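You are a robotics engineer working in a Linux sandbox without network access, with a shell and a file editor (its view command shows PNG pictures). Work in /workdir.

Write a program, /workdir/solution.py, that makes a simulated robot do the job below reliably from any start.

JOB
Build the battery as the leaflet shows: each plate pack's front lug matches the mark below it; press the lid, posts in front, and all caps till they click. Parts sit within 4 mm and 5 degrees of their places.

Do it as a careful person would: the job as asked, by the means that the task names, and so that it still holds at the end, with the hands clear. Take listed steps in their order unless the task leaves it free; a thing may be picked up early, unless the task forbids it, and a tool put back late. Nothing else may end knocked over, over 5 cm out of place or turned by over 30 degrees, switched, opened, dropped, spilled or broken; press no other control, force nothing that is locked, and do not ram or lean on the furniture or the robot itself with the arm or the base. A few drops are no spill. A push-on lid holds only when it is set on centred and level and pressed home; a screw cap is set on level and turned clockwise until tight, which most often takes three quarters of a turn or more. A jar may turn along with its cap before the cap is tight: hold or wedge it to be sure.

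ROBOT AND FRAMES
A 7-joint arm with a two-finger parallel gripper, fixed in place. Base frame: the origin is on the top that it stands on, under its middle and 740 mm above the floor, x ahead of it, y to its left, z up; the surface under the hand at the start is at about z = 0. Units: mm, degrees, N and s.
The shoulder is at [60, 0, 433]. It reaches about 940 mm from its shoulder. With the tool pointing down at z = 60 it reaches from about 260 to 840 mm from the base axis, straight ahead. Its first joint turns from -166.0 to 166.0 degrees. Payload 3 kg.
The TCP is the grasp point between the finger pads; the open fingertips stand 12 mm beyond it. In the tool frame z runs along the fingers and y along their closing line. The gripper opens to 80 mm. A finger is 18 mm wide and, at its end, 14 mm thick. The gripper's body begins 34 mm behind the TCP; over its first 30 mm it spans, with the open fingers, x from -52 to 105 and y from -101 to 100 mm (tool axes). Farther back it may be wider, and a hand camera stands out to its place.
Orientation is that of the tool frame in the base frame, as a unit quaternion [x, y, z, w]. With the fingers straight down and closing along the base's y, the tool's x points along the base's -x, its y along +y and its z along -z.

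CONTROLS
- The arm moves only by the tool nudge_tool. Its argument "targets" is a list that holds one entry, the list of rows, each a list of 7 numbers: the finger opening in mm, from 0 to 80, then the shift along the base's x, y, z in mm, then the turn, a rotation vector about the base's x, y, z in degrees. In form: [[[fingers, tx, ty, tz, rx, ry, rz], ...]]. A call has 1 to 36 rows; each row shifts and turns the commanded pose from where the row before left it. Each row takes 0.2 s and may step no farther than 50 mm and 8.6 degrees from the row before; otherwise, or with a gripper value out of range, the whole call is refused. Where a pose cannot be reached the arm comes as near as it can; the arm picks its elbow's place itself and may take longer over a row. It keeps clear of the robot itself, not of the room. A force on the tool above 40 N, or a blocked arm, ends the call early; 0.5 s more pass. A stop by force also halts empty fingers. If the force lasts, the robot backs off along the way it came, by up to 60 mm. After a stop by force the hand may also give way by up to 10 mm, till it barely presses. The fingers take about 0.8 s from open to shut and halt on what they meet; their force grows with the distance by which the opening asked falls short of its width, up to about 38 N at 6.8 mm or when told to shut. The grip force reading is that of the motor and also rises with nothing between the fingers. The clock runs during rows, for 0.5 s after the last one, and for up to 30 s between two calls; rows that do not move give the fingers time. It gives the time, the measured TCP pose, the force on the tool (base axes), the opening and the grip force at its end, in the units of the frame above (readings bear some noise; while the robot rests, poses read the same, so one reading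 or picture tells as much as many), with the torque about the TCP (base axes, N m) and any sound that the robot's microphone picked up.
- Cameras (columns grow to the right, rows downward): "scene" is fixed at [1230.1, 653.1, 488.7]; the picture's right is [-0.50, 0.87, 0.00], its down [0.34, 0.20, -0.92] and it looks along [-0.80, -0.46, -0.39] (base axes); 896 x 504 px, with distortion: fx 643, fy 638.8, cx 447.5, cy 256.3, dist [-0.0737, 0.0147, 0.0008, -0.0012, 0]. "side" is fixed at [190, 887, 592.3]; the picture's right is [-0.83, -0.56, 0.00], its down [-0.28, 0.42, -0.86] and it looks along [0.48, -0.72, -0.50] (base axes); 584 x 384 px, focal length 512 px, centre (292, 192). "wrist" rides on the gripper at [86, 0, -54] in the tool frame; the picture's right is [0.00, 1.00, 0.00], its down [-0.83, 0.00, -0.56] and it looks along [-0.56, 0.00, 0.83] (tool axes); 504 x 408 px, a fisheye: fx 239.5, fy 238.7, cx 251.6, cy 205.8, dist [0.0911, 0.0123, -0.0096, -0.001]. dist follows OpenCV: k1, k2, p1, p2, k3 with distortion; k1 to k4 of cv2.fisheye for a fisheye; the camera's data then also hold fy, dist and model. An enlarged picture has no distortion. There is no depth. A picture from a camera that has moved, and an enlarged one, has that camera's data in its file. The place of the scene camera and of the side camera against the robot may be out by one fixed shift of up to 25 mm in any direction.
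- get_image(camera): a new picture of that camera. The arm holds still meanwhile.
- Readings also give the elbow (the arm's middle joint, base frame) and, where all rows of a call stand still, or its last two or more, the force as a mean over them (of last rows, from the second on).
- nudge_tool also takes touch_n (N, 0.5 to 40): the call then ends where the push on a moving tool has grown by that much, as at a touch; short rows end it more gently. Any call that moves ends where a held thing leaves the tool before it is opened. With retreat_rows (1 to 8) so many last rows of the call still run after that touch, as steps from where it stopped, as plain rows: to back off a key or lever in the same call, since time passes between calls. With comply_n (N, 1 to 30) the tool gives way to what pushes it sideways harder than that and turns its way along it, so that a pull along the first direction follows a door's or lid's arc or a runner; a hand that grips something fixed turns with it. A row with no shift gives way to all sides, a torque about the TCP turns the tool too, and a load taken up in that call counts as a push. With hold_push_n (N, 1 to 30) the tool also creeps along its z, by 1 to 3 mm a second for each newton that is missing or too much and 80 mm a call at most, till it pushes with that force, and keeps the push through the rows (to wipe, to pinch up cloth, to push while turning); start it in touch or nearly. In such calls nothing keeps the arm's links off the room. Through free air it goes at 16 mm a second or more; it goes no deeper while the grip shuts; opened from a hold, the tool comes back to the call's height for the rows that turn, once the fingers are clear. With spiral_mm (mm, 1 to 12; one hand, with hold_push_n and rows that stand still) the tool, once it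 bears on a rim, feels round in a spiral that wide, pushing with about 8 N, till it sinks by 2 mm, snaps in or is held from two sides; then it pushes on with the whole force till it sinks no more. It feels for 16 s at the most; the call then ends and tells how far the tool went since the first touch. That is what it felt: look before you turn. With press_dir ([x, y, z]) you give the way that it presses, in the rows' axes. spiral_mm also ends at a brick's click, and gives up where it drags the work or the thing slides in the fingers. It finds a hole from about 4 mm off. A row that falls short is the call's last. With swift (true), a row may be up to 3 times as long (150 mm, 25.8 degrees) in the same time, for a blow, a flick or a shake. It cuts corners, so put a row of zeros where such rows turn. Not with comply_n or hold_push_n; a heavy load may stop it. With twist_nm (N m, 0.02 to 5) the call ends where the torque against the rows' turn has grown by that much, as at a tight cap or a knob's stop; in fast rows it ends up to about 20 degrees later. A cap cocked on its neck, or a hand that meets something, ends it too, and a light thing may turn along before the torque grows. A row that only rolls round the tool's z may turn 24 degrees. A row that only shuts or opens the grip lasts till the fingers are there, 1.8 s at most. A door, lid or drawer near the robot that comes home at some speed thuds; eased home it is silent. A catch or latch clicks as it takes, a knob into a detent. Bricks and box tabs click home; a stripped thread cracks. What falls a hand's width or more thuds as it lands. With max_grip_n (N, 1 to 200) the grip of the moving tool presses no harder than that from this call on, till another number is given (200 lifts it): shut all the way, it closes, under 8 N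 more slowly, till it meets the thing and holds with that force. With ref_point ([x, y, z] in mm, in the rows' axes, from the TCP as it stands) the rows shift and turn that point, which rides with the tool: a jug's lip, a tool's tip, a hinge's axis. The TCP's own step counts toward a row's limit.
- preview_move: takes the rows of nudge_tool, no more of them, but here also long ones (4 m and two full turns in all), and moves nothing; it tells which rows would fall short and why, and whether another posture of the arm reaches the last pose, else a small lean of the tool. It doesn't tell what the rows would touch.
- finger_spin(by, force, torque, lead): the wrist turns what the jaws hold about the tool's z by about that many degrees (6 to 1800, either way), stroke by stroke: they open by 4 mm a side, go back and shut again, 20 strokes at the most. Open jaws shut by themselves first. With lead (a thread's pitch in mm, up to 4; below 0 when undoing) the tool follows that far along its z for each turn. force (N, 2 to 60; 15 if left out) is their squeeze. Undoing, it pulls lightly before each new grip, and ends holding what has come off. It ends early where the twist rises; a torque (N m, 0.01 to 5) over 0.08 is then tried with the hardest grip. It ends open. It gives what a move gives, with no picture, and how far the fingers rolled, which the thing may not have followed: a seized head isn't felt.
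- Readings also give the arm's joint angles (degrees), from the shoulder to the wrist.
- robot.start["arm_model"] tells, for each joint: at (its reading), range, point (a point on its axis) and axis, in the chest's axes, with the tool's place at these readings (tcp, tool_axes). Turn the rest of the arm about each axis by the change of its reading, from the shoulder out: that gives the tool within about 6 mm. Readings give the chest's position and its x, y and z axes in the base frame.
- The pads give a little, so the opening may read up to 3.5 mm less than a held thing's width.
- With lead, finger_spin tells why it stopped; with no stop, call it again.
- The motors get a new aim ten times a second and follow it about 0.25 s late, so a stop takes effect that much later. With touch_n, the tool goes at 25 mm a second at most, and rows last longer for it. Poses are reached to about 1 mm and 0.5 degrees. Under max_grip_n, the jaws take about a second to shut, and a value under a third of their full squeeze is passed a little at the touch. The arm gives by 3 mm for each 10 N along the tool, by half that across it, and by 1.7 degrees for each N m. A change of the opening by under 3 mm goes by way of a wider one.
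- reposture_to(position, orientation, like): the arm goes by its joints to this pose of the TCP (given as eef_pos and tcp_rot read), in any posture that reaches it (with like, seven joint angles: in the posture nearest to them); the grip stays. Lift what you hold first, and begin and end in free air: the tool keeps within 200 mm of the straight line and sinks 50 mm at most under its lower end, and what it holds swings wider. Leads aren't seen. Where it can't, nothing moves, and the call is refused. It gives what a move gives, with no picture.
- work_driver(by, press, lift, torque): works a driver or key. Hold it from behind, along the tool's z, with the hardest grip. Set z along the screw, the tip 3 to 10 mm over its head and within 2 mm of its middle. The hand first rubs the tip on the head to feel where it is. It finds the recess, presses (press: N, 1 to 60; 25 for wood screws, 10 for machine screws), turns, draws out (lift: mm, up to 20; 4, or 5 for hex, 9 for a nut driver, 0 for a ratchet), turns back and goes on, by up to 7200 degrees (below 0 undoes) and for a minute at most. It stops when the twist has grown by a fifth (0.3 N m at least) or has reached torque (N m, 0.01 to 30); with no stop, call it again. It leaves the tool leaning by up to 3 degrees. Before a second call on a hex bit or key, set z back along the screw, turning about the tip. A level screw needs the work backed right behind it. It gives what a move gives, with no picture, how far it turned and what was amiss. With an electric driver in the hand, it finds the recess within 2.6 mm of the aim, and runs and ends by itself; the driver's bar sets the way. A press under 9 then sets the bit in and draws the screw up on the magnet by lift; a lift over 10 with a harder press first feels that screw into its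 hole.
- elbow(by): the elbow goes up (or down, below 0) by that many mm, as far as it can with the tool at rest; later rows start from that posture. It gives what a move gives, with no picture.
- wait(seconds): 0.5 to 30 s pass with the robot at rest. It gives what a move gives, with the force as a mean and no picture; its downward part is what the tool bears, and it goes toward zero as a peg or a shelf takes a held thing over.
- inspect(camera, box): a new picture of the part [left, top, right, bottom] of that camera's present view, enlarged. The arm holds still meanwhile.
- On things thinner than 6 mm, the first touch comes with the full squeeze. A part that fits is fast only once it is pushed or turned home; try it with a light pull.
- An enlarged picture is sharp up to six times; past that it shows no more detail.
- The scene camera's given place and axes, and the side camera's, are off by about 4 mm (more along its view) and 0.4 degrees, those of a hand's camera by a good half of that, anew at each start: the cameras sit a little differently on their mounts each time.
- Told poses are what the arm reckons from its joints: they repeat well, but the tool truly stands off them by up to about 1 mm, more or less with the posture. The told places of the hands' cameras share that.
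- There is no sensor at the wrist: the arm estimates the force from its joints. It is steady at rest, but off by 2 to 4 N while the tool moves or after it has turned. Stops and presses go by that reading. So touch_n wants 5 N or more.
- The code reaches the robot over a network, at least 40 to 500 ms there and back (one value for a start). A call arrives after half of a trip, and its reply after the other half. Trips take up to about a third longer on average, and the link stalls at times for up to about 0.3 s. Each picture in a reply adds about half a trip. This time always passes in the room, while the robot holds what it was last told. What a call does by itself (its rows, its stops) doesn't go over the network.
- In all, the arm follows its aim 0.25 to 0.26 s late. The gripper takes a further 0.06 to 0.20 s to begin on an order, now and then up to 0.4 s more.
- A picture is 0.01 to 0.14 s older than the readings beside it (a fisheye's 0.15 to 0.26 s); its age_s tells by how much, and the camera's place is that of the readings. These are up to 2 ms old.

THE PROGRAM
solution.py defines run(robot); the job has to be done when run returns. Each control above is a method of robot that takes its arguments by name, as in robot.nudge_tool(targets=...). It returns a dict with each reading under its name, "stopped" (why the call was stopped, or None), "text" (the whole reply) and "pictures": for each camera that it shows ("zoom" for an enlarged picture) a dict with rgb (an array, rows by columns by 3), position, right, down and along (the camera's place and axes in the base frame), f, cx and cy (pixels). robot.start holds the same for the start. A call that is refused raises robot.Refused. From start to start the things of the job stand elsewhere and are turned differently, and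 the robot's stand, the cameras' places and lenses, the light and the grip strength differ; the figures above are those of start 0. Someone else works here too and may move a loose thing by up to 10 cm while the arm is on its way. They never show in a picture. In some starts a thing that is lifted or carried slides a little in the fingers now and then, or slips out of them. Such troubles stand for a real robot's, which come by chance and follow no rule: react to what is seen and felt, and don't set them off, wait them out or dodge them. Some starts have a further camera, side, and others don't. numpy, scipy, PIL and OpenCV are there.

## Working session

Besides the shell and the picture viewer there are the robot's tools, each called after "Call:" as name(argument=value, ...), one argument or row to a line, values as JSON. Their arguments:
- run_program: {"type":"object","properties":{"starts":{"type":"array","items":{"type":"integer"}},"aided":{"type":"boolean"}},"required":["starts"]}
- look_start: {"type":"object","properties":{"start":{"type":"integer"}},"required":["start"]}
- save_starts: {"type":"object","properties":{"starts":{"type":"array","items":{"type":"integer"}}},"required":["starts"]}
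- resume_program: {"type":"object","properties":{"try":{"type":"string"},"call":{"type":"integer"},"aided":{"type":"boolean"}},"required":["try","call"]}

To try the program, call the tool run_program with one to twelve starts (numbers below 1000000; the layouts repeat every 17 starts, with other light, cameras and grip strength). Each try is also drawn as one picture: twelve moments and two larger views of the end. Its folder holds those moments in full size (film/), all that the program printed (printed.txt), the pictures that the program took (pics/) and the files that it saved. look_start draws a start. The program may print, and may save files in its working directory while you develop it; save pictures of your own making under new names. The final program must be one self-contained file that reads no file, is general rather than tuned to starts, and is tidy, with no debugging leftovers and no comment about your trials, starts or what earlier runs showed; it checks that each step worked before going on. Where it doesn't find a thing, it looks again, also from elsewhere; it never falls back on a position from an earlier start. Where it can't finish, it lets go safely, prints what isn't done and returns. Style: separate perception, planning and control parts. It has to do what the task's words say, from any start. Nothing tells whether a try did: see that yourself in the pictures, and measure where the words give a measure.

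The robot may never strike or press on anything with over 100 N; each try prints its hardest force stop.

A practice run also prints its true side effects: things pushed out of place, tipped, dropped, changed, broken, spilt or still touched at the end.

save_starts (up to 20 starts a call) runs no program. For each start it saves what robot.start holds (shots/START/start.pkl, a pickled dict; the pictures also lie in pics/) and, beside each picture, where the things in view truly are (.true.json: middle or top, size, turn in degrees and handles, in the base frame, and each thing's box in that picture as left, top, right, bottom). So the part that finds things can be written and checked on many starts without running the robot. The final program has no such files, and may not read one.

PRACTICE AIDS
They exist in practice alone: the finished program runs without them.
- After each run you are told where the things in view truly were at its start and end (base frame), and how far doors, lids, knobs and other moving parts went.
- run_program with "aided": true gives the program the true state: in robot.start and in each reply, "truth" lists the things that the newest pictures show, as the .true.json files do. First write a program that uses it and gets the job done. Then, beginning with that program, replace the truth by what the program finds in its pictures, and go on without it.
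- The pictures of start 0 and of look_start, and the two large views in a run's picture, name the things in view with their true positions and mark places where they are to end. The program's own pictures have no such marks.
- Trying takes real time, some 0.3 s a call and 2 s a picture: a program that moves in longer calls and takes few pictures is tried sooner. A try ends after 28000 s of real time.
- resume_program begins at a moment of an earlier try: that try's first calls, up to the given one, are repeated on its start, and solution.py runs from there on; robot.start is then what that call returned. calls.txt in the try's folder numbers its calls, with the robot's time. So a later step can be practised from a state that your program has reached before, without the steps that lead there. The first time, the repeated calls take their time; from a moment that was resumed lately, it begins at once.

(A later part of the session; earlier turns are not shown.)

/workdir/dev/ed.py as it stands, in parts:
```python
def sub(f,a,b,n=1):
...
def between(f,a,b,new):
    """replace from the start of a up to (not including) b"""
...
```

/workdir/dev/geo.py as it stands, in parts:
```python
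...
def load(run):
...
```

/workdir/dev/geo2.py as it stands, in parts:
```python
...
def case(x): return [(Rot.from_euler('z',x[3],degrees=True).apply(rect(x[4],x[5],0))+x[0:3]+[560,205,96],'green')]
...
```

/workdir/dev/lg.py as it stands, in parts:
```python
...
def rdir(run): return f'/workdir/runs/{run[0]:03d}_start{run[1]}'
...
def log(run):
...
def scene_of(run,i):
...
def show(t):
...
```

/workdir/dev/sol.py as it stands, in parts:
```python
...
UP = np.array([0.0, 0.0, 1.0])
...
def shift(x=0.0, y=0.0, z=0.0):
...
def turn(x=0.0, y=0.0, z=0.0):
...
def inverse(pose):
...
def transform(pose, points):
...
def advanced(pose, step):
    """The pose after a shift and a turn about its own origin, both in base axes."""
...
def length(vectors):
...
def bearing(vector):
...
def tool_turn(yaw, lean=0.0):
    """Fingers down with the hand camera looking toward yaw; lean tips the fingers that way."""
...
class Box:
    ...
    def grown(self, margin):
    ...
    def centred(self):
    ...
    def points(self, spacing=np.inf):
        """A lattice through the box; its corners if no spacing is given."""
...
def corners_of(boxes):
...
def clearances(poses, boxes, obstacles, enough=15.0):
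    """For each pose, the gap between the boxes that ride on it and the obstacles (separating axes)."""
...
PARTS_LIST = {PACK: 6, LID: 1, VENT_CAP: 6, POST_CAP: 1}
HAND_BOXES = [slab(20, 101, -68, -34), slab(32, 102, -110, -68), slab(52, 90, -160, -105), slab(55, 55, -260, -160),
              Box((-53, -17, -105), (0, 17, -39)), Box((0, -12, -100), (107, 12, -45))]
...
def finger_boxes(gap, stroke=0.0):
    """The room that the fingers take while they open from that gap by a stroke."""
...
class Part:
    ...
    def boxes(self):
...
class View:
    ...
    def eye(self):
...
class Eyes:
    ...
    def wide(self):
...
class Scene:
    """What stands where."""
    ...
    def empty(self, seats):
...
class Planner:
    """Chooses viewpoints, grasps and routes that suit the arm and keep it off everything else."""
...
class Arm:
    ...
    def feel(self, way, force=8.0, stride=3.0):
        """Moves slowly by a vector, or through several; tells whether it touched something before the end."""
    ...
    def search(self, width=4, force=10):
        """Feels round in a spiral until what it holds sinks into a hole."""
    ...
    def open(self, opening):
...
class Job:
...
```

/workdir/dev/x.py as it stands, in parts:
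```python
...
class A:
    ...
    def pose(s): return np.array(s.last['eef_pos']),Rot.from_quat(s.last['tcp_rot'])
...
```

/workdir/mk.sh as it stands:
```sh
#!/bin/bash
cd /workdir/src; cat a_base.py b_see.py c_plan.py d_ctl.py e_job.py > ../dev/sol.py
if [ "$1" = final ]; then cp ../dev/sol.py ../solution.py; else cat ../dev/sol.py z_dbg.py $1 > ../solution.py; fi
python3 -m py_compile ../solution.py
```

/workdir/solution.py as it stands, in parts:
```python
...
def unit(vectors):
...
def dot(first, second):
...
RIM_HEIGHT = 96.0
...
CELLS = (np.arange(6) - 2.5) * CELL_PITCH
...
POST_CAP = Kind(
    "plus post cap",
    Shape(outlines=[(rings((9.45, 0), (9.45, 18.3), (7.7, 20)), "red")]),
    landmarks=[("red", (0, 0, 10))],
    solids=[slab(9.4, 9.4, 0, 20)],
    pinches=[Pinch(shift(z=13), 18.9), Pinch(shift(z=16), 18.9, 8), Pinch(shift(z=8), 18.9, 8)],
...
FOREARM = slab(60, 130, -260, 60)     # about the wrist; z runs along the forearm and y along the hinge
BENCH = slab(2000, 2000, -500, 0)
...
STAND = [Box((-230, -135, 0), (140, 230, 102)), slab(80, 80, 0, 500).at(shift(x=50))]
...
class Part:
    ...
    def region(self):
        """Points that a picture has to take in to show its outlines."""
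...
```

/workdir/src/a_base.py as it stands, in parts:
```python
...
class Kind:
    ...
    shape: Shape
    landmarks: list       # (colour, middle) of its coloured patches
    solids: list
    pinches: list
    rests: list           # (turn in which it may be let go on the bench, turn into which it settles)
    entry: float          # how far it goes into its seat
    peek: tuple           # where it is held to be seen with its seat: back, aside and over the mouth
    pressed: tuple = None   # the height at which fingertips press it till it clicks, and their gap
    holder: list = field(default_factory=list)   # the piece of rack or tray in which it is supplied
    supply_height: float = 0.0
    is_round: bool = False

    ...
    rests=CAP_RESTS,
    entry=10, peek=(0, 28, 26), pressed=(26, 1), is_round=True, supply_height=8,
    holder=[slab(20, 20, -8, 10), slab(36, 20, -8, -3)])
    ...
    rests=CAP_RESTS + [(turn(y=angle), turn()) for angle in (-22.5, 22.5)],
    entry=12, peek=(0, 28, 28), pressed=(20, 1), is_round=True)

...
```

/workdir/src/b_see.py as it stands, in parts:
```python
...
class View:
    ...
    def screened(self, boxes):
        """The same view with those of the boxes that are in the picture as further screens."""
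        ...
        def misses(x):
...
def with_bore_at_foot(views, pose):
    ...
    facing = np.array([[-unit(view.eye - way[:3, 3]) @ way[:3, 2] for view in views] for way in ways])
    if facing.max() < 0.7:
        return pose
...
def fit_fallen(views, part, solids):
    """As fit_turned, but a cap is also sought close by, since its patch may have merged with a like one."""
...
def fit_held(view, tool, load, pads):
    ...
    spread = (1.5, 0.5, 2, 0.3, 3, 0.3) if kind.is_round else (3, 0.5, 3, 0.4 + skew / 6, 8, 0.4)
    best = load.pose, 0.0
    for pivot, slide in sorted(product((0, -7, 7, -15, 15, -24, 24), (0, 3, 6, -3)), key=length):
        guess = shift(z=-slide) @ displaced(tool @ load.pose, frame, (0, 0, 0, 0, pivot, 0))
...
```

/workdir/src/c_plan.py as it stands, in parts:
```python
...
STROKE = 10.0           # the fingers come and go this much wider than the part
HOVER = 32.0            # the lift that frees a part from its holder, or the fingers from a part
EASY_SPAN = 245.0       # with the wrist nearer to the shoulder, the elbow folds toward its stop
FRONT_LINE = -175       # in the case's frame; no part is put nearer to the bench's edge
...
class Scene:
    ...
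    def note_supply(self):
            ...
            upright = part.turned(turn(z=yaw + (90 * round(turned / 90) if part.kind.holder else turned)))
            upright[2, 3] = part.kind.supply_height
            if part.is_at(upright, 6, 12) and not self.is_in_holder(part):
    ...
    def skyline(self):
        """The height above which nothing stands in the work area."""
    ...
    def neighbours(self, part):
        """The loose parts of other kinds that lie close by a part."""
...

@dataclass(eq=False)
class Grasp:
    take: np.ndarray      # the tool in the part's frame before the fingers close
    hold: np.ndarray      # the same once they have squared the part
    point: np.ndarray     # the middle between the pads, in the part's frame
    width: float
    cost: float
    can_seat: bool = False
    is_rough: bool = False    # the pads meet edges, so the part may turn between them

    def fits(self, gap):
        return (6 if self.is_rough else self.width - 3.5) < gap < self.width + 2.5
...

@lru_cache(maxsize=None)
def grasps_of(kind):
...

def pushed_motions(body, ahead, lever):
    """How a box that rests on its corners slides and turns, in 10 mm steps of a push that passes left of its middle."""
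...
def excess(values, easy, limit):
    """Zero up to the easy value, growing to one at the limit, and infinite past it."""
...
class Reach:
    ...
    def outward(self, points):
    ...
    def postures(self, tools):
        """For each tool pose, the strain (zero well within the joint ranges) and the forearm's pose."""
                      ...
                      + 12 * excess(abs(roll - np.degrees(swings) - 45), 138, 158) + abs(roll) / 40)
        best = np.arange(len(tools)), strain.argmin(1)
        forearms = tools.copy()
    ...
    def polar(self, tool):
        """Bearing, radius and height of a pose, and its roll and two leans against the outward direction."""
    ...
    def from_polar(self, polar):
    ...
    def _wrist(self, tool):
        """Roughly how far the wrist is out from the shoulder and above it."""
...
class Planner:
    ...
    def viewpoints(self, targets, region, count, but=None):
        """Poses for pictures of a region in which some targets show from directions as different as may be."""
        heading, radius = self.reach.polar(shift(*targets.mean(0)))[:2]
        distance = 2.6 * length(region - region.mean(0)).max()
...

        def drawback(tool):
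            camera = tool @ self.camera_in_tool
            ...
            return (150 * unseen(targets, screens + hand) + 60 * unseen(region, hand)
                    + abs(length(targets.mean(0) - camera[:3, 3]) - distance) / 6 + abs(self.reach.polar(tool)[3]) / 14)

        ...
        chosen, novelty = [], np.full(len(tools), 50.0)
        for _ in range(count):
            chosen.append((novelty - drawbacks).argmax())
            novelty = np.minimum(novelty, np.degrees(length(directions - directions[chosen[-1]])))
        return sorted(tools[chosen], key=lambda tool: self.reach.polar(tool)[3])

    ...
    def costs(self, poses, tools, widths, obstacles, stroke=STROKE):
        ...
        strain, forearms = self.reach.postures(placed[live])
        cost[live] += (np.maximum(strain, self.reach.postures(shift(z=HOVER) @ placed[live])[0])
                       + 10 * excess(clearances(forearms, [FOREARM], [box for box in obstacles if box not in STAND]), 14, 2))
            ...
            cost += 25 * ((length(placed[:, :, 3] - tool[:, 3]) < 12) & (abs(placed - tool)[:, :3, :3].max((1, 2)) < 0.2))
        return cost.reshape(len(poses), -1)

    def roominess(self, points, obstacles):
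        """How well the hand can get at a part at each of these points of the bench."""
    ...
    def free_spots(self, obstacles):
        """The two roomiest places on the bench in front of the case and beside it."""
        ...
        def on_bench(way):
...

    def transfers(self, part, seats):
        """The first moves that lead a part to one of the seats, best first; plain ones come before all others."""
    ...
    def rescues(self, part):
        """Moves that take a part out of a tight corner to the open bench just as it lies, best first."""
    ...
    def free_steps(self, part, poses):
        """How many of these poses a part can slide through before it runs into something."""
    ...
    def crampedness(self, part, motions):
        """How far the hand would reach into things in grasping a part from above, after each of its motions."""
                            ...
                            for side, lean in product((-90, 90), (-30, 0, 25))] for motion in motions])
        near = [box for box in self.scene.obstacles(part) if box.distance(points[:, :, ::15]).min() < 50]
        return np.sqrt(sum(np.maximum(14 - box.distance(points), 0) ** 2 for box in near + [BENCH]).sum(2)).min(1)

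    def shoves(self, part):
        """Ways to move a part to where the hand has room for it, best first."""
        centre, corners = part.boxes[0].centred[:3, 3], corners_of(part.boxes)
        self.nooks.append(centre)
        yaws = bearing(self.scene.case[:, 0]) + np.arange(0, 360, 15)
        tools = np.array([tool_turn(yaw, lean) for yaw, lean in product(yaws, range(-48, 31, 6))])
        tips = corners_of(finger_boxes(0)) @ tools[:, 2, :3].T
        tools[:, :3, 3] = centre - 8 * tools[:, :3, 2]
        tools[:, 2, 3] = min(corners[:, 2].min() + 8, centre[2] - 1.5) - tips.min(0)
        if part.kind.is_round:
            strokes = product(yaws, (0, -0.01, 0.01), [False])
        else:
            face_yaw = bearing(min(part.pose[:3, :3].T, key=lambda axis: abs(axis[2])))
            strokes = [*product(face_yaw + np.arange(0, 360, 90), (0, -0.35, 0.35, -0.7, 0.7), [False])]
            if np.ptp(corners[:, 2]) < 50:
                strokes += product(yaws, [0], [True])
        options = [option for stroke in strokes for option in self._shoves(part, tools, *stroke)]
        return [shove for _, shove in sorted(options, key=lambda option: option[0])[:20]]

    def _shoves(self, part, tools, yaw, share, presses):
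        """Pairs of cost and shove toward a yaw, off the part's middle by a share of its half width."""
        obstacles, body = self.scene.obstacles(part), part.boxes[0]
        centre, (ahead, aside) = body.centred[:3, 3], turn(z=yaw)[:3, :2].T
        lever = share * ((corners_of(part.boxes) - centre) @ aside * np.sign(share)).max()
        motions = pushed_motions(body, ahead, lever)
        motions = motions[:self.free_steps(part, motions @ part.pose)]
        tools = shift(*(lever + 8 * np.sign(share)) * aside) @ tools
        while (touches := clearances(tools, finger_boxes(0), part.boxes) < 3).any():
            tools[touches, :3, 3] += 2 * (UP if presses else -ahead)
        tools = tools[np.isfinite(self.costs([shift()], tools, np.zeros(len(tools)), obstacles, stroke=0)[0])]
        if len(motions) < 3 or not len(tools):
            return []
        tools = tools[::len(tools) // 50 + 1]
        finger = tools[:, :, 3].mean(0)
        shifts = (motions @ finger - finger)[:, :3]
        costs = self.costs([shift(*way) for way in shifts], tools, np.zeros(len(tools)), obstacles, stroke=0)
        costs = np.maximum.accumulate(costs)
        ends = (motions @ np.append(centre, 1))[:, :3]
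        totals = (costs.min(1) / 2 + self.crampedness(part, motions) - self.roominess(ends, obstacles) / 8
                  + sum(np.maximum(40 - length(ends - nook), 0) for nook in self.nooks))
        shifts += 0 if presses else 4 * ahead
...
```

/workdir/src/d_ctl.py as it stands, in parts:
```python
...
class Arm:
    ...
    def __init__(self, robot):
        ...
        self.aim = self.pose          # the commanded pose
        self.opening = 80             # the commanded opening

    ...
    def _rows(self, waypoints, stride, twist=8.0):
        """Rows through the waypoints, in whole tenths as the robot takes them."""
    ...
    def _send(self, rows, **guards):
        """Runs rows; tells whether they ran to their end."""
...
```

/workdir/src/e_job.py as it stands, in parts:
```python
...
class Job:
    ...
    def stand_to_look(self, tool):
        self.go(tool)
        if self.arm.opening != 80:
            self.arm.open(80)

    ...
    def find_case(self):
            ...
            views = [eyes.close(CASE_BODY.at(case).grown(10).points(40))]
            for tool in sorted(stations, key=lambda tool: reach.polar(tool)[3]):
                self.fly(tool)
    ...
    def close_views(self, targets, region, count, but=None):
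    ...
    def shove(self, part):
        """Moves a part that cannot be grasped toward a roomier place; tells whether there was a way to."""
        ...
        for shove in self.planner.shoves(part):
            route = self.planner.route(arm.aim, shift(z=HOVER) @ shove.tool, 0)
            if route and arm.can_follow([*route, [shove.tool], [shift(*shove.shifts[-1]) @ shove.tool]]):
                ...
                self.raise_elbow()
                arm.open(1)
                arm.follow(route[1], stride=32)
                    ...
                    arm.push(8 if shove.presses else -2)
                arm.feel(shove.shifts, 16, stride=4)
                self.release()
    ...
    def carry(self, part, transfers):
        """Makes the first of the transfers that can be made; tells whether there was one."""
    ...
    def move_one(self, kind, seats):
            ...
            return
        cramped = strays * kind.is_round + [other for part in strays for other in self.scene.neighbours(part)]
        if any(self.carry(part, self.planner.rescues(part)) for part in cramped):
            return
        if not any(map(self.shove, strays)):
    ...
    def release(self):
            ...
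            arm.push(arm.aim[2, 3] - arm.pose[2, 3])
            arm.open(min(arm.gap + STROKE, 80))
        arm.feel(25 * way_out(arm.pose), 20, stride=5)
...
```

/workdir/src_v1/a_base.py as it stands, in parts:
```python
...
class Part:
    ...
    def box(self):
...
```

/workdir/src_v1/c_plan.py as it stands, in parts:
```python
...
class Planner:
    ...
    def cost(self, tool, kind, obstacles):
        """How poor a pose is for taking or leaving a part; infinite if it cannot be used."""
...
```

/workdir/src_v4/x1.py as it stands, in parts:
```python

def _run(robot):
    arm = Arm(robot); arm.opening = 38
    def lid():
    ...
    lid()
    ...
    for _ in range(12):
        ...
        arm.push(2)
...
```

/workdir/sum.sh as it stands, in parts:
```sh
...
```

```bash
cd /workdir && cp -r src src_v5 && cd dev && cat > e1.py <<'E'
from ed import *
between('c_plan.py','@dataclass(eq=False)\nclass Shove:','@lru_cache','''@dataclass(eq=False)
class Shove:
    """A move of a part over the bench with a fingertip, which pushes its side or presses on its top."""
    tool: np.ndarray
    gap: float
    shifts: np.ndarray
    presses: bool
    outcome: np.ndarray   # the pose in which the part should end


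''')
sub('c_plan.py','def pushed_motions(','''def fingertip_poses(part, yaws, gap):
    """Tool poses that put the shut fingertips, or one of the open ones, low down at the middle of a part."""
    centre, floor = part.boxes[0].centred[:3, 3], corners_of(part.boxes)[:, 2].min()
    sides = (-gap / 2 - 7, gap / 2 + 7) if gap > SHUT else (0,)
    tools = np.array([shift(*centre) @ tool_turn(yaw, lean) @ shift(0, side, -8)
                      for yaw, lean, side in product(yaws, range(-48, 31, 6), sides)])
    tips = corners_of(finger_boxes(gap)) @ tools[:, 2, :3].T
    tools[:, 2, 3] = max(floor, 0) + (3 if part.kind.is_round else 8) - tips.min(0)
    return tools


def pushed_motions(''')
sub('c_plan.py','HOVER = 32.0','SHUT, OPEN = 1, 80      # openings for work with the fingertips\nHOVER = 32.0')
between('c_plan.py','    def shoves(self, part):',None,'''    def shoves(self, part):
        """Ways to move a part to where the hand has room for it, best first."""
        self.nooks.append(part.boxes[0].centred[:3, 3])
        yaws = bearing(self.scene.case[:, 0]) + np.arange(0, 360, 15)
        if part.kind.is_round:
            gaps, strokes = (SHUT, OPEN), [*product(yaws, (0, -0.5, 0.5), [False])]
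        else:
            face_yaw = bearing(min(part.pose[:3, :3].T, key=lambda axis: abs(axis[2])))
            gaps, strokes = (SHUT,), [*product(face_yaw + np.arange(0, 360, 90), (0, -0.5, 0.5, -0.9, 0.9), [False])]
            if np.ptp(corners_of(part.boxes)[:, 2]) < 50:
                strokes += product(yaws, [0], [True])
        options = []
        for gap in gaps:
            tools = fingertip_poses(part, yaws, gap)
            options += [option for stroke in strokes for option in self._shoves(part, tools, gap, *stroke)]
        return [shove for _, shove in sorted(options, key=lambda option: option[0])[:20]]

    def _shoves(self, part, tools, gap, yaw, share, presses):
        """Pairs of cost and shove toward a yaw, off the part's middle by a share of its half width."""
        obstacles, body, fingers = self.scene.obstacles(part), part.boxes[0], finger_boxes(gap)
        centre, (ahead, aside) = body.centred[:3, 3], turn(z=yaw)[:3, :2].T
        offset = share * ((corners_of(part.boxes) - centre) @ aside * np.sign(share)).max()
        motions = pushed_motions(body, ahead, offset - np.clip(offset, -8, 8))
        motions = motions[:self.free_steps(part, motions @ part.pose)]
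        if len(motions) < 3:
            return []
        tools = shift(*offset * aside) @ tools
        tools = tools[clearances(tools, fingers, [body.grown(-4)]) < 0]
        while (touches := clearances(tools, fingers, part.boxes) < 3).any():
            tools[touches, :3, 3] += 2 * (UP if presses else -ahead)
        first = self.costs([shift(), shift(*20 * ahead)], tools, np.full(len(tools), gap), obstacles, stroke=0)
        tools = tools[np.isfinite(first).all(0)]
        if not len(tools):
            return []
        tools = tools[::len(tools) // 50 + 1]
        contact = centre + offset * aside + (not presses) * ahead * ((body.points() - centre) @ ahead).min()
        shifts, ends = ((motions @ np.append(point, 1))[:, :3] for point in (contact, centre))
        shifts -= contact
        costs = self.costs([shift(*way) for way in shifts], tools, np.full(len(tools), gap), obstacles, stroke=0)
        costs = np.maximum.accumulate(costs)
        totals = (costs.min(1) / 2 + self.crampedness(part, motions) - self.roominess(ends, obstacles) / 8
                  + sum(np.maximum(40 - length(ends - nook), 0) for nook in self.nooks))
        shifts += 0 if presses else 4 * ahead
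        return [(totals[end], Shove(tools[costs[end].argmin()], gap, shifts[1:end + 1], presses, motions[end] @ part.pose))
                for end in range(2, len(totals)) if totals[end] < np.inf]


''')
sub('e_job.py','shift(z=HOVER) @ shove.tool, 0)','shift(z=HOVER) @ shove.tool, shove.gap)')
sub('e_job.py','arm.open(1)','arm.open(shove.gap)')
sub('e_job.py','arm.feel(shove.shifts, 16, stride=4)','arm.feel(shove.shifts, 14, stride=2)')
E
python3 e1.py && cd .. && ./mk.sh && cd dev && cat > t13.py <<'E'
from lg import *
import time
for run,i in [((32,53),114),((32,53),124),((32,53),164),((32,58),124),((32,57),43)]:
    part,seats,sc,pl,aim=scene_of(run,i); C=inverse(sc.case); pl.tried=[]
    t0=time.time(); S=pl.shoves(part); print(run,transform(C,part.middle).round(),round(time.time()-t0),'s')
    for s in S[:3]: print('   ',s.gap,(C@s.tool)[:3,3].round(),(C@s.tool)[:3,2].round(2),(C@s.tool)[:3,0].round(2),(s.shifts[-1]@sc.case[:3,:3]).round())
E
python3 t13.py
```

```text
(32, 53) [ 30. -65. -88.] 17 s
    80 [ 48. -87. -78.] [ 0.11  0.39 -0.91] [-0.24 -0.88 -0.41] [134.  -0.   0.]
    80 [ 48. -87. -78.] [ 0.11  0.39 -0.91] [-0.24 -0.88 -0.41] [114.  -0.   0.]
    80 [ 48. -87. -78.] [ 0.11  0.39 -0.91] [-0.24 -0.88 -0.41] [104.  -0.   0.]
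(32, 53) [ 49. -64. -88.] 11 s
    80 [119. -84. -78.] [ 0.13  0.48 -0.87] [0.22 0.84 0.5 ] [-24.   0.   0.]
    80 [113. -96. -78.] [ 0.29  0.51 -0.81] [0.4  0.7  0.59] [-44.   0.   0.]
    80 [121. -67. -78.] [ 0.    0.41 -0.91] [0.   0.91 0.41] [-24.   0.   0.]
(32, 53) [ 60. -63. -88.] 12 s
    80 [ 69. -96. -77.] [ 0.29  0.51 -0.81] [0.4  0.7  0.59] [94. -0.  0.]
    80 [ 69. -96. -77.] [ 0.29  0.51 -0.81] [0.4  0.7  0.59] [104.  -0.   0.]
    80 [ 69. -96. -77.] [ 0.29  0.51 -0.81] [0.4  0.7  0.59] [114.  -0.   0.]
(32, 58) [ 31. 116. -88.] 24 s
(32, 57) [127.  54. -60.] 5 s
    1 [140.  56. -33.] [-0.07 -0.07 -0.99] [ 0.7  0.7 -0.1] [-65. 113.   0.]
    1 [164.  -1. -50.] [ 0.2   0.05 -0.98] [0.94 0.25 0.21] [-27. 135.   0.]
    1 [179.   1. -50.] [ 0.2   0.05 -0.98] [0.94 0.25 0.21] [-41. 136.   0.]
```

```bash
cd /workdir/dev && cat > t13.py <<'E'
from lg import *
for run,i in [((32,53),124),((32,53),114)]:
    part,seats,sc,pl,aim=scene_of(run,i); C=inverse(sc.case); pl.tried=[]; y0=bearing(sc.case[:,0]); yaws=y0+np.arange(0,360,15)
    obs=sc.obstacles(part)
    for yaw in (0,-15,-30,180,195):
      for share in (0,-.5,.5):
        tools=fingertip_poses(part,yaws,80); body=part.boxes[0]; fingers=finger_boxes(80)
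        centre, (ahead, aside) = body.centred[:3, 3], turn(z=y0+yaw)[:3, :2].T
        offset = share * ((corners_of(part.boxes) - centre) @ aside * np.sign(share)).max()
        tools = shift(*offset * aside) @ tools
        tools = tools[clearances(tools, fingers, [body.grown(-4)]) < 0]; n0=len(tools)
        while (touches := clearances(tools, fingers, part.boxes) < 3).any(): tools[touches, :3, 3] -= 2*ahead
        f=clearances(tools,fingers,obs)>0.4; h=clearances(tools,HAND_BOXES,obs)>2.5
        o=pl._shoves(part,fingertip_poses(part,yaws,80),80,y0+yaw,share,False)
        print(yaw,share,n0,f.sum(),h.sum(),(f&h).sum(),[round(c) for c,_ in o])
E
python3 t13.py
```

```text
0 0 672 57 0 0 []
0 -0.5 672 242 0 0 []
0 0.5 672 0 0 0 []
-15 0 672 0 0 0 []
-15 -0.5 672 38 0 0 []
-15 0.5 672 0 0 0 []
-30 0 672 0 0 0 []
-30 -0.5 672 0 0 0 []
-30 0.5 672 0 0 0 []
180 0 672 100 64 25 [227, 253]
180 -0.5 672 0 58 0 []
180 0.5 672 344 73 70 [223, 241, 247]
195 0 672 0 46 0 []
195 -0.5 672 0 36 0 []
195 0.5 672 0 58 0 []
0 0 672 188 4 4 []
0 -0.5 672 226 7 7 [220, 198, 173, 141, 106, 68, 36, 18, 13, 13, 22, 13]
0 0.5 672 6 2 0 []
-15 0 672 0 1 0 []
-15 -0.5 672 165 4 3 []
-15 0.5 672 0 0 0 []
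-30 0 672 0 0 0 []
-30 -0.5 672 0 1 0 []
-30 0.5 672 0 0 0 []
180 0 672 250 31 28 [229]
180 -0.5 672 14 25 0 []
180 0.5 672 314 40 36 [226, 215, 195, 172, 142, 111, 80, 63, 52]
195 0 672 0 21 0 []
195 -0.5 672 0 15 0 []
195 0.5 672 16 26 1 []
```

```bash
cd /workdir/dev && python3 -c "
from ed import *
sub('c_plan.py','product(yaws, (0, -0.5, 0.5), [False])','product(yaws, (0, -0.5, 0.5, -1, 1), [False])')
" && cd .. && ./mk.sh && cd dev && time python3 t12.py "range(160)" | cut -c1-150
```

```text
Still running in the background as job /tmp/bash_jobs.1000/9089bccbbdca (pid 9130).
```

```bash
cat /tmp/bash_jobs.1000/9089bccbbdca/std{out,err}
```

```text
160 direct 85 shoved 57
9 (30, 46) FAIL [369. 216.]@-42 [191. -12.   8.]
36 (27, 44) FAIL [45. 62.]@-176 [  43. -466.    8.]
45 (30, 41) FAIL [128. 114.]@-73 [133. 143.]@-93 [ 312. -223.    8.]
52 (27, 44) FAIL [64. 64.]@26 [  41. -447.    8.]
61 (30, 41) FAIL [90. 69.]@-118 [71. 74.]@-118 [ 405. -217.    8.]
68 (27, 44) FAIL [129. 100.]@-118 [129. 150.]@-118 [ -45. -382.    8.]
77 (30, 41) FAIL [13. 63.]@-8 [ 454. -250.    8.]
85 (30, 41) FAIL [-7. 68.]@-50 [ 464. -268.    8.]
93 (30, 41) FAIL [69. 61.]@12 [ 415. -209.    8.]
95 (27, 45) FAIL [131. 141.]@81 [  64. -380.    8.]
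103 (27, 45) FAIL [-11.  68.]@-108 [ 9. 67.]@-119 [ 138. -501.    8.]
108 (27, 44) FAIL [ 87. 159.]@159 [125. 148.]@159 [ -43. -385.    8.]
131 (30, 49) LOOP [67. 68.]@-136 [87. 68.]@-136 [59. 81.]@-118 [28. 79.]@-104 [-12.  79.]@-104
141 (30, 41) FAIL [-70.  67.]@-139 [-52.  67.]@-172 [ 497. -299.    8.]
149 (30, 41) LOOP [ 70. -70.]@176 [ 50. -70.]@176 [ 70. -70.]@176 [ 52. -60.]@176 [ 72. -60.]@176
155 (30, 49) FAIL [ 61. 171.]@130 [ 43. 176.]@86 [533. 421.   8.]
156 (27, 44) LOOP [-41.  66.]@-24 [-61.  66.]@-24 [-80.  61.]@6 [-67.  72.]@-41 [-18.  89.]@-71
157 (30, 41) FAIL [ -6. 151.]@142 [ 406. -326.    8.]

real	22m8.473s
user	42m10.002s
sys	0m49.472s
```

```bash
cd /workdir && cat src/x1.py | cut -c1-200; grep -E "^calibrate" runs/032_start53/printed.txt; sed -n '458,461p' runs/032_start53/calls.txt
```

```text
def _run(robot):
    arm = Arm(robot); arm.opening = 28
    def lid():
        t = robot.get_image(camera="scene")["truth"]; print([(x["name"], x["centre"], x["tilt"]) for x in t if "lid" in x["name"] or "post" in x["name"]])
        return t
    lid()
    print(bearing(arm.pose[:,1]))
    T = shift(507, -215, 170) @ tool_turn(-45)
    arm.follow([shift(z=20) @ arm.pose, shift(z=20) @ T, T]); arm.open(38); arm.feel(-45 * UP)
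    arm.press_home(); lid()
    arm.follow([shift(z=-38.5) @ T]); arm.shut(200)
    for i in range(5):
        arm.push(-3)
    lid()
    arm.feel(-18 * UP); lid()
    arm.press_home(); lid()
calibrate[4] @13 (0.3s) case [559.71 205.    96.  ] yaw -0.13 mount [ 0.14  0.15 -4.17  0.2  -0.24  0.12] support 0.87
458 913.2 s inspect
459 926.5 s preview_move
460 930.2 s nudge_tool
461 932.0 s nudge_tool
```

```bash
cd /workdir/dev && cat > mkx3.py <<'E'
from lg import *
import re
run=(int(sys.argv[1]),int(sys.argv[2])); i=int(sys.argv[3])
name,blob,_,n=log(run)[i]; txt=open(rdir(run)+'/printed.txt').read()
m=[float(x) for x in re.search(r'mount \[([^]]*)\]',txt).group(1).split()]
marks=re.findall(r"read_marks.*(\['.*'\])",txt)[0]
open('../src/x3.py','w').write(f'''

def _unflat(a):
    K = {{k.name: k for k in PARTS_LIST}}
    if isinstance(a, list): return [_unflat(b) for b in a]
    if isinstance(a, dict): return Box(*a["Box"]) if "Box" in a else Part(K[a["Part"][0]], a["Part"][1])
    return a
def _fc(s):
    _, _, case, fx, sup, loose, built, aim, tried, lf = _unflat(_pk.loads({blob!r}))
    s.marks = {marks}; s.eyes.mount = advanced(np.eye(4), np.array({m})); s.eyes.wide()
    sc = s.scene = Scene(case); sc.fixtures, sc.supplied, sc.loose, sc.built, sc.leaflet = fx, sup, loose, built, lf
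    s.planner = Planner(s.reach, sc, s.eyes.camera_in_tool); s.arm.clicks = sum(p.kind.clicks for p in built)
Job.find_case = _fc
_jfill = Job.fill
Job.fill = lambda s, k, seats: s.scene.empty(seats) and _jfill(s, k, seats)
''')
print('call',n)
E
python3 mkx3.py 32 53 124 && cd .. && ./mk.sh x3.py
```

```text
call 513
```

Call:
resume_program(
  try="032_start53",
  call=513,
  aided=true,
)

```text
start 53: the program ran to its end; ended at 1053 s after 0 calls; force stops 0; side effects: none; picture: runs/033_start53/film.png
truly, at the start (base frame, mm): plate pack middle [835.0, 105.0, 57.0], turned 180.0 degrees; plate pack middle [785.0, 105.0, 57.0], turned 180.0 degrees; plate pack middle [735.0, 105.0, 57.0], turned 180.0 degrees; plate pack middle [385.0, 105.0, 57.0], turned 0.0 degrees; plate pack middle [335.0, 105.0, 57.0], turned 0.0 degrees; plate pack middle [285.0, 105.0, 57.0], turned 0.0 degrees; battery lid middle [746.0, 340.0, 22.0], turned -92.0 degrees; vent cap middle [335.0, 260.0, 21.0], turned 180.0 degrees; vent cap middle [295.0, 260.0, 21.0], turned 180.0 degrees; vent cap middle [255.0, 260.0, 21.0], turned 180.0 degrees; vent cap middle [335.0, 220.0, 21.0], turned 180.0 degrees; vent cap middle [295.0, 220.0, 21.0], turned 180.0 degrees; vent cap middle [255.0, 220.0, 21.0], turned 180.0 degrees; plus post cap middle [540.0, 377.0, 10.0], turned -26.0 degrees; leaflet middle [599.0, -145.0, 133.0], turned 176.0 degrees; battery case middle [560.0, 205.0, 52.0], turned 180.0 degrees
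truly, at the end (base frame, mm): plate pack middle [621.0, 206.0, 62.0], turned -180.0 degrees; plate pack middle [572.0, 205.0, 62.0], turned -180.0 degrees; plate pack middle [524.0, 205.0, 62.0], turned 180.0 degrees; plate pack middle [500.0, 205.0, 62.0], turned 0.0 degrees; plate pack middle [549.0, 205.0, 62.0], turned 0.0 degrees; plate pack middle [597.0, 205.0, 62.0], turned 0.0 degrees; battery lid middle [561.0, 205.0, 112.0], turned 180.0 degrees; vent cap middle [524.0, 205.0, 136.0], turned 165.0 degrees; vent cap middle [511.0, 269.0, 7.0], turned 95.0 degrees; vent cap middle [597.0, 205.0, 136.0], turned 150.0 degrees; vent cap middle [499.0, 205.0, 136.0], turned 164.0 degrees; vent cap middle [548.0, 205.0, 136.0], turned 165.0 degrees; vent cap middle [573.0, 205.0, 136.0], turned 165.0 degrees; plus post cap middle [540.0, 377.0, 10.0], turned -26.0 degrees; battery case middle [560.0, 205.0, 52.0], turned 180.0 degrees
```

```bash
cd /workdir && head -30 runs/033_start53/printed.txt | cut -c1-170
```

```text
CRASH Traceback (most recent call last):
  File "solution.py", line 2028, in run
    try: _run(_Robot(robot))
         ~~~~^^^^^^^^^^^^^^^
  File "solution.py", line 1922, in run
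    job = Job(robot)
  File "solution.py", line 1995, in _jinit
    def _jinit(s, r): _ji(s, r); _S["job"] = s
                      ~~~^^^^^^
  File "solution.py", line 1512, in __init__
    self.eyes = Eyes(robot, self.arm)
                ~~~~^^^^^^^^^^^^^^^^^
  File "solution.py", line 812, in __init__
    self.wide_view = View(robot.start["pictures"]["wrist"])
                          ~~~~~~~~~~~~~~~~~~~~~~~^^^^^^^^^
KeyError: 'wrist'

real 0 cpu 1
                                                                                                                                                                          
```

```bash
cd /workdir/dev && python3 - <<'E'
s=open('mkx3.py').read()
s=s.replace("Job.find_case = _fc\n","""Job.find_case = _fc
_ri = _Robot.__init__
def _ri2(s, r): _ri(s, r); s.start = {{**r.start, **r.wait(seconds=0.5), "pictures": r.get_image(camera="wrist")["pictures"], "arm_model": {START['arm_model']!r}}}; _S["n"] = 2
_Robot.__init__ = _ri2
""")
open('mkx3.py','w').write(s)
E
python3 mkx3.py 32 53 124 && cd .. && ./mk.sh x3.py
```

```text
call 513
```

Call:
resume_program(
  try="032_start53",
  call=513,
  aided=true,
)

```text
start 53: the program ran to its end; ended at 1316 s after 114 calls; force stops 0; side effects: none; picture: runs/034_start53/film.png
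truly, at the start (base frame, mm): plate pack middle [835.0, 105.0, 57.0], turned 180.0 degrees; plate pack middle [785.0, 105.0, 57.0], turned 180.0 degrees; plate pack middle [735.0, 105.0, 57.0], turned 180.0 degrees; plate pack middle [385.0, 105.0, 57.0], turned 0.0 degrees; plate pack middle [335.0, 105.0, 57.0], turned 0.0 degrees; plate pack middle [285.0, 105.0, 57.0], turned 0.0 degrees; battery lid middle [746.0, 340.0, 22.0], turned -92.0 degrees; vent cap middle [335.0, 260.0, 21.0], turned 180.0 degrees; vent cap middle [295.0, 260.0, 21.0], turned 180.0 degrees; vent cap middle [255.0, 260.0, 21.0], turned 180.0 degrees; vent cap middle [335.0, 220.0, 21.0], turned 180.0 degrees; vent cap middle [295.0, 220.0, 21.0], turned 180.0 degrees; vent cap middle [255.0, 220.0, 21.0], turned 180.0 degrees; plus post cap middle [540.0, 377.0, 10.0], turned -26.0 degrees; leaflet middle [599.0, -145.0, 133.0], turned 176.0 degrees; battery case middle [560.0, 205.0, 52.0], turned 180.0 degrees
truly, at the end (base frame, mm): battery lid middle [561.0, 206.0, 111.0], turned 180.0 degrees; vent cap middle [524.0, 206.0, 136.0], turned 165.0 degrees; vent cap middle [622.0, 205.0, 136.0], turned 160.0 degrees; vent cap middle [598.0, 206.0, 136.0], turned 150.0 degrees; vent cap middle [500.0, 206.0, 136.0], turned 164.0 degrees; vent cap middle [549.0, 206.0, 136.0], turned 165.0 degrees; vent cap middle [573.0, 206.0, 136.0], turned 164.0 degrees; plus post cap middle [619.0, 238.0, 129.0], turned -12.0 degrees; battery case middle [560.0, 205.0, 52.0], turned 180.0 degrees; leaflet middle [599.0, -145.0, 133.0], turned 176.0 degrees
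```

```bash
cd /workdir && W=130 H=70 ./sum.sh 034; grep -B7 "^SHOVE" runs/034_start53/printed.txt | head -24 | sed -E 's/ q\[[^]]*\] e\[[^]]*\]//' | cut -c1-150
```

```text
== 034_start53 2 done; 0 aimerr; 7 repos; real 157 cpu 29
NOPLAN[0] (0s) vent cap at [ 49. -64. 8.] tilt 90 to -175
NOPLAN[1] (0s) vent cap at [ 49. -64. 8.] tilt 90 to -175
SHOVE True by [100. 3. 0.] turn 3 (13s)
fit_fallen[4] @33 (1.4s) support 0.97 vent cap mid [411.8 260.4 7.9] yaw -170.6 tilt 90.3 | ERR [-0.2 0.4 0.9] true yaw 99.0 tilt 
CHOSE[5] (3s) vent cap at [148. -55. 8.] tilt 90 to -170 w14.9 p[ 0. 0. 19.5] cost 62 take [442. 16. -27. -3. -6.] REST 90 [524. 1
fit_fallen[9] @59 (1.2s) support 1.00 vent cap mid [407.2 377.1 8.5] yaw 46.1 tilt 88.5 | ERR [-0.8 0.1 0.5] true yaw 136.0 tilt 9
CHOSE[10] (3s) vent cap at [ 153. -172. 9.] tilt 88 to -134 w14.9 p[ 0. 0. 23.] cost 44 take [525. 17. -1. 1. 43.] seat [603. 149.
  #6 t1079.3 repos n0 [493.1, 293.1, 214.5] F[0.0, 0.2, 1.4] g79.9/0.1   
  #7 t1080.3 nudge n1 [493.0, 292.9, 214.2] F[0.2, -0.2, 1.4] g79.9/0.1   
  #8 t1082.6 nudge n7 [493.1, 292.8, 50.2] F[-0.3, -0.6, 0.0] g79.9/0.1   
  #9 t1085.6 nudge n11 [492.9, 292.7, 18.3] F[-0.3, 0.0, 1.9] g79.9/0.0   
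  #10 t1093.7 nudge n36 [432.2, 292.7, 17.6] F[0.4, 1.7, -1.3] g79.9/0.0   
  #11 t1099.7 nudge n26 [388.9, 290.8, 18.1] F[-0.1, -0.4, -1.7] g79.9/0.0   
  #12 t1101.6 nudge n5 [388.9, 291.0, 43.0] F[-0.4, 0.7, 0.0] g79.9/0.0   
SHOVE True by [100.   3.   0.] turn 3 (13s)
```

```bash
cd /workdir/dev && cat > e2.py <<'E'
from ed import *
sub('c_plan.py','SHUT, OPEN = 1, 80      # openings for work with the fingertips\n','')
sub('a_base.py',"@dataclass(eq=False)\nclass Shape:","SHUT, OPEN = 1, 80      # finger openings with nothing in the hand\n\n\n@dataclass(eq=False)\nclass Shape:")
sub('a_base.py','pressed=(26, 1)','pressed=(26, SHUT)')
sub('a_base.py','pressed=(20, 1)','pressed=(20, SHUT)')
between('a_base.py','    landmarks: list       #','    supply_height','''    landmarks: list         # (colour, middle) of its coloured patches
    solids: list
    pinches: list
    rests: list             # (turn in which it may be let go on the bench, turn into which it settles)
    entry: float            # how far it goes into its seat
    peek: tuple             # where it is held to be seen with its seat: back, aside and over the mouth
    pressed: tuple = None   # the height at which fingertips press it till it clicks, and their gap
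    holder: list = field(default_factory=list)   # the piece of rack or tray in which it is supplied
''')
sub('c_plan.py','finger_boxes(80)','finger_boxes(OPEN)')
sub('e_job.py','finger_boxes(80)','finger_boxes(OPEN)')
sub('e_job.py','opening != 80:\n            self.arm.open(80)','opening != OPEN:\n            self.arm.open(OPEN)')
sub('e_job.py','arm.gap + STROKE, 80)','arm.gap + STROKE, OPEN)')
sub('d_ctl.py','self.opening = 80             #','self.opening = OPEN           #')
sub('e_job.py','''        cramped = strays * kind.is_round + [other for part in strays for other in self.scene.neighbours(part)]
        if any(self.carry(part, self.planner.rescues(part)) for part in cramped):
''','''        in_the_way = [other for part in strays for other in self.scene.neighbours(part)]
        movable = strays + in_the_way if kind.is_round else in_the_way
        if any(self.carry(part, self.planner.rescues(part)) for part in movable):
''')
sub('c_plan.py','        for _ in range(count):\n            chosen','        for _ in range(min(count, len(tools))):\n            chosen')
sub('b_see.py','if facing.max() < 0.7:','if facing.max(initial=0) < 0.7:')
E
python3 e2.py; cd ..; ./mk.sh final; python3 -m pyflakes solution.py 2>&1 | head; for f in src/[a-e]_*.py; do awk -v f=$f 'length>120{print f":"NR": "$0}' $f; done
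```

```text
python3.13: No module named pyflakes
src/b_see.py:199:             slopes = np.column_stack([(misses(x + 0.01 * np.eye(len(x))[i]) - miss) / 0.01 for i in free] + [is_outline])
src/b_see.py:425:         pose, support = refine([view], kind.shape, guess, frame, spread, reaches=(12, 6, 3) if kind.is_round else (32, 16, 8, 3))
src/c_plan.py:239:             fold = self.crook + np.arccos((span ** 2 + self.forearm ** 2 - self.upper_arm ** 2) / (2 * span * self.forearm))
src/c_plan.py:244:             swivel, twist = np.degrees(np.arccos(0.9999 * dot(elbow_hinge, np.array([unit(np.cross(UP, arm)), unit(hinge)]))))
src/c_plan.py:247:                       + 12 * excess(np.degrees(bend), -18, -30) + 20 * excess(swivel, 6, 30) + 20 * excess(twist, 60, 125)
src/c_plan.py:258:         return [bearing(self.outward(forearm[:, 3])), joints[1], 0, joints[3], -last - self.polar(tool)[3], joints[5], last]
src/c_plan.py:299:             span = min(EASY_SPAN, *(length(self._wrist(end)) + 0.3 * length(end[:, 3] - tool[:, 3]) for end in (start, goal)))
src/c_plan.py:346:         tools = np.array([self.reach.from_polar((heading + np.degrees(aside / out), out, height, roll, 0, 0)) @ turn(y=lean)
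src/c_plan.py:349:         tools = tools[(self.reach.postures(tools)[0] < 8) & (clearances(tools, HAND_BOXES, self.scene.obstacles()) > 14)]
src/c_plan.py:386:                        + 10 * excess(clearances(forearms, [FOREARM], [box for box in obstacles if box not in STAND]), 14, 2))
src/c_plan.py:388:             cost += 25 * ((length(placed[:, :, 3] - tool[:, 3]) < 12) & (abs(placed - tool)[:, :3, :3].max((1, 2)) < 0.2))
src/c_plan.py:401:         spots = transform(self.scene.case, [(x, y, -RIM_HEIGHT) for x in range(-300, 301, 25) for y in range(FRONT_LINE, 1, 25)])
src/c_plan.py:414:         return np.array([[shift(*spot) @ turn(z=bearing(self.reach.outward(spot)) + yaw) @ on_bench(way) for way in ways]
src/c_plan.py:480:         points = np.array([[transform(motion @ shift(*pinch[:3, 3]) @ tool_turn(bearing(pinch[:, 1]) + side, lean), hand)
src/c_plan.py:528:         return [(totals[end], Shove(tools[costs[end].argmin()], gap, shifts[1:end + 1], presses, motions[end] @ part.pose))
src/d_ctl.py:98:         return not self._send(self._rows([shift(*vector) @ self.aim for vector in np.atleast_2d(way)], stride), touch_n=force)
src/e_job.py:134:                 views = [view.screened(scene.screens(part)) for view in self.close_views(part.landmarks, region, 3, part)]
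src/e_job.py:410:         places = sorted(zip(CELLS, self.marks), key=lambda cell: length(self.reach.outward(transform(case, (cell[0], 0, 0)))))
src/e_job.py:419:         return [f"{count - built.count(kind)} x {kind.name}" for kind, count in PARTS_LIST.items() if built.count(kind) < count]
```

```bash
cd /workdir/dev && cat > e3.py <<'E'
from ed import *
sub('b_see.py','''            slopes = np.column_stack([(misses(x + 0.01 * np.eye(len(x))[i]) - miss) / 0.01 for i in free] + [is_outline])
''','''            nudges = 0.01 * np.eye(len(x))[free]
            slopes = np.column_stack([(misses(x + nudge) - miss) / 0.01 for nudge in nudges] + [is_outline])
''')
sub('b_see.py','''    best = load.pose, 0.0
''','''    reaches = (12, 6, 3) if kind.is_round else (32, 16, 8, 3)
    best = load.pose, 0.0
''')
sub('b_see.py','reaches=(12, 6, 3) if kind.is_round else (32, 16, 8, 3))','reaches=reaches)')
between('c_plan.py','            fold = self.crook','        best = np.arange(len(tools))','''            cosine = (span ** 2 + self.forearm ** 2 - self.upper_arm ** 2) / (2 * span * self.forearm)
            fold, across, along = self.crook + np.arccos(cosine), dot(offset, arm), dot(axis, arm)
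            bend = np.arctan2(across, along) - np.arccos(np.cos(fold) / np.hypot(across, along))
            forearm = axis * np.cos(bend)[..., None] + offset * np.sin(bend)[..., None]
            elbow_hinge, hinge = unit(np.cross(arm, forearm)), np.cross(offset, axis)
            swivel, twist = (np.degrees(np.arccos(0.9999 * dot(elbow_hinge, unit(other))))
                             for other in (np.cross(UP, arm), hinge))
            roll = (np.degrees(np.arctan2(dot(facing, aside), dot(facing, ahead))) + 135) % 360 - 135
            strain = (14 * excess(span, full - 20, full - 6) + 30 * excess(span.min(1, keepdims=True), 240, 212)
                      + 12 * excess(np.degrees(bend), -18, -30)
                      + 20 * excess(swivel, 6, 30) + 20 * excess(twist, 60, 125)
                      + 12 * excess(abs(roll - np.degrees(swings) - 45), 138, 158) + abs(roll) / 40)
''')
sub('c_plan.py','''        return [bearing(self.outward(forearm[:, 3])), joints[1], 0, joints[3], -last - self.polar(tool)[3], joints[5], last]
''','''        first, fifth = bearing(self.outward(forearm[:, 3])), -last - self.polar(tool)[3]
        return [first, joints[1], 0, joints[3], fifth, joints[5], last]
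''')
sub('c_plan.py','''            span = min(EASY_SPAN, *(length(self._wrist(end)) + 0.3 * length(end[:, 3] - tool[:, 3]) for end in (start, goal)))
''','''            span = min(EASY_SPAN, *(length(self._wrist(end)) + 0.3 * length(end[:, 3] - tool[:, 3])
                                    for end in (start, goal)))
''')
between('c_plan.py','        heading, radius = self.reach.polar(shift(*targets','        def drawback','''        reach, lowest = self.reach, self.scene.skyline() + 80
        heading, radius = reach.polar(shift(*targets.mean(0)))[:2]
        distance = 2.6 * length(region - region.mean(0)).max()
        heights = {lowest, max(lowest, targets[:, 2].mean() + 0.65 * distance)}
        tools = np.array([reach.from_polar((heading + np.degrees(aside / out), out, height, roll, 0, 0)) @ turn(y=lean)
                          for out, height in product({*np.clip(radius + np.arange(-160, 161, 80), 340, 760)}, heights)
                          for aside, roll, lean in product(range(-160, 161, 80), (-70, 0, 70, 140), (0, 15))])
        tools = tools[(reach.postures(tools)[0] < 8) & (clearances(tools, HAND_BOXES, self.scene.obstacles()) > 14)]
        screens = [box.grown(-1) for box in self.scene.obstacles(but)]

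''')
sub('c_plan.py','/ 6 + abs(self.reach.polar(tool)[3]) / 14)','/ 6 + abs(reach.polar(tool)[3]) / 14)')
sub('c_plan.py','key=lambda tool: self.reach.polar(tool)[3])','key=lambda tool: reach.polar(tool)[3])')
between('c_plan.py','        cost[live] += (np.maximum(strain','        return cost.reshape','''        cost[live] += np.maximum(strain, self.reach.postures(shift(z=HOVER) @ placed[live])[0])
        cost[live] += 10 * excess(clearances(forearms, [FOREARM], [box for box in obstacles if box not in STAND]), 14, 2)
        for tool in self.tried:
            apart = abs(placed - tool)
            cost += 25 * ((length(apart[:, :, 3]) < 12) & (apart[:, :3, :3].max((1, 2)) < 0.2))
'''.replace('''        cost[live] += 10 * excess(clearances(forearms, [FOREARM], [box for box in obstacles if box not in STAND]), 14, 2)
''','''        others = [box for box in obstacles if box not in STAND]
        cost[live] += 10 * excess(clearances(forearms, [FOREARM], others), 14, 2)
'''))
sub('c_plan.py','''        spots = transform(self.scene.case, [(x, y, -RIM_HEIGHT) for x in range(-300, 301, 25) for y in range(FRONT_LINE, 1, 25)])
''','''        spots = transform(self.scene.case, [*product(range(-300, 301, 25), range(FRONT_LINE, 1, 25), [-RIM_HEIGHT])])
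''')
between('c_plan.py','        return np.array([[shift(*spot) @ turn','    def transfers','''        places = [shift(*spot) @ turn(z=bearing(self.reach.outward(spot)) + yaw)
                  for spot, yaw in product(self.free_spots(obstacles), range(0, 360, 30))]
        return np.array([[place @ on_bench(way) for way in ways] for place, ways in product(places, turns)])

''')
between('c_plan.py','        points = np.array([[transform(motion @ shift(*pinch','        near = [box for box in self.scene.obstacles(part) if box.distance(points','''        tools = [shift(*pinch[:3, 3]) @ tool_turn(bearing(pinch[:, 1]) + side, lean)
                 for side, lean in product((-90, 90), (-30, 0, 25))]
        points = np.array([[transform(motion @ tool, hand) for tool in tools] for motion in motions])
''')
between('c_plan.py','        return [(totals[end], Shove(','\n\n\n','''        best, outcomes = tools[costs.argmin(1)], motions @ part.pose
        return [(totals[end], Shove(best[end], gap, shifts[1:end + 1], presses, outcomes[end]))
                for end in range(2, len(totals)) if totals[end] < np.inf]''')
sub('d_ctl.py','''        return not self._send(self._rows([shift(*vector) @ self.aim for vector in np.atleast_2d(way)], stride), touch_n=force)
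''','''        waypoints = [shift(*vector) @ self.aim for vector in np.atleast_2d(way)]
        return not self._send(self._rows(waypoints, stride), touch_n=force)
''')
sub('e_job.py','''                views = [view.screened(scene.screens(part)) for view in self.close_views(part.landmarks, region, 3, part)]
''','''                views = [view.screened(scene.screens(part))
                         for view in self.close_views(part.landmarks, region, 3, part)]
''')
sub('e_job.py','''        places = sorted(zip(CELLS, self.marks), key=lambda cell: length(self.reach.outward(transform(case, (cell[0], 0, 0)))))
''','''        places = sorted(zip(CELLS, self.marks),
                        key=lambda cell: length(self.reach.outward(transform(case, (cell[0], 0, 0)))))
''')
sub('e_job.py','''        return [f"{count - built.count(kind)} x {kind.name}" for kind, count in PARTS_LIST.items() if built.count(kind) < count]
''','''        return [f"{count - built.count(kind)} x {kind.name}"
                for kind, count in PARTS_LIST.items() if built.count(kind) < count]
''')
E
python3 e3.py; cd ..; ./mk.sh final; awk 'length>120{print NR": "$0}' solution.py; python3 - <<'E'
import ast,re
s=open('/workdir/solution.py').read(); t=ast.parse(s)
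names=set()
for n in ast.walk(t):
    if isinstance(n,(ast.FunctionDef,ast.ClassDef)): names.add(n.name)
for n in t.body:
    if isinstance(n,ast.Assign):
        for x in ast.walk(n):
            if isinstance(x,ast.Name) and isinstance(x.ctx,ast.Store): names.add(x.id)
    if isinstance(n,(ast.Import,ast.ImportFrom)):
        for a in n.names: names.add(a.asname or a.name)
print('unused',[n for n in names if len(re.findall(r'\b'+n+r'\b',s))<2])
for f in ast.walk(t):
    if isinstance(f,ast.FunctionDef):
        st={x.id for x in ast.walk(f) if isinstance(x,ast.Name) and isinstance(x.ctx,ast.Store)}|{a.arg for a in f.args.args}; ld={x.id for x in ast.walk(f) if isinstance(x,ast.Name) and isinstance(x.ctx,ast.Load)}
        if st-ld-{'_','self'}: print(f.name,st-ld-{'_','self'})
E
cd dev; cat > t13.py <<'E'
from lg import *
part,seats,sc,pl,aim=scene_of((32,53),124); print(len(pl.shoves(part)), len(pl.viewpoints(part.landmarks,part.region,3,part)))
part,seats,sc,pl,aim=scene_of((34,53),5); print(show(next(pl.transfers(part,seats))))
p=Part(POST_CAP,sc.case@shift(0,500,-96)); print(pl.viewpoints(p.landmarks,p.region,3,p).__len__(), fit_fallen([],p,[BENCH])[1])
E
python3 t13.py
```

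```text
unused ['run']
20 3
w14.9 p[ 0.   0.  19.5] cost 62 take [ 36. 443.  16. -27.  -3.  -6.] REST 90 [ 47. 525.  17.   0.   0.  15.]
3 0.0
```

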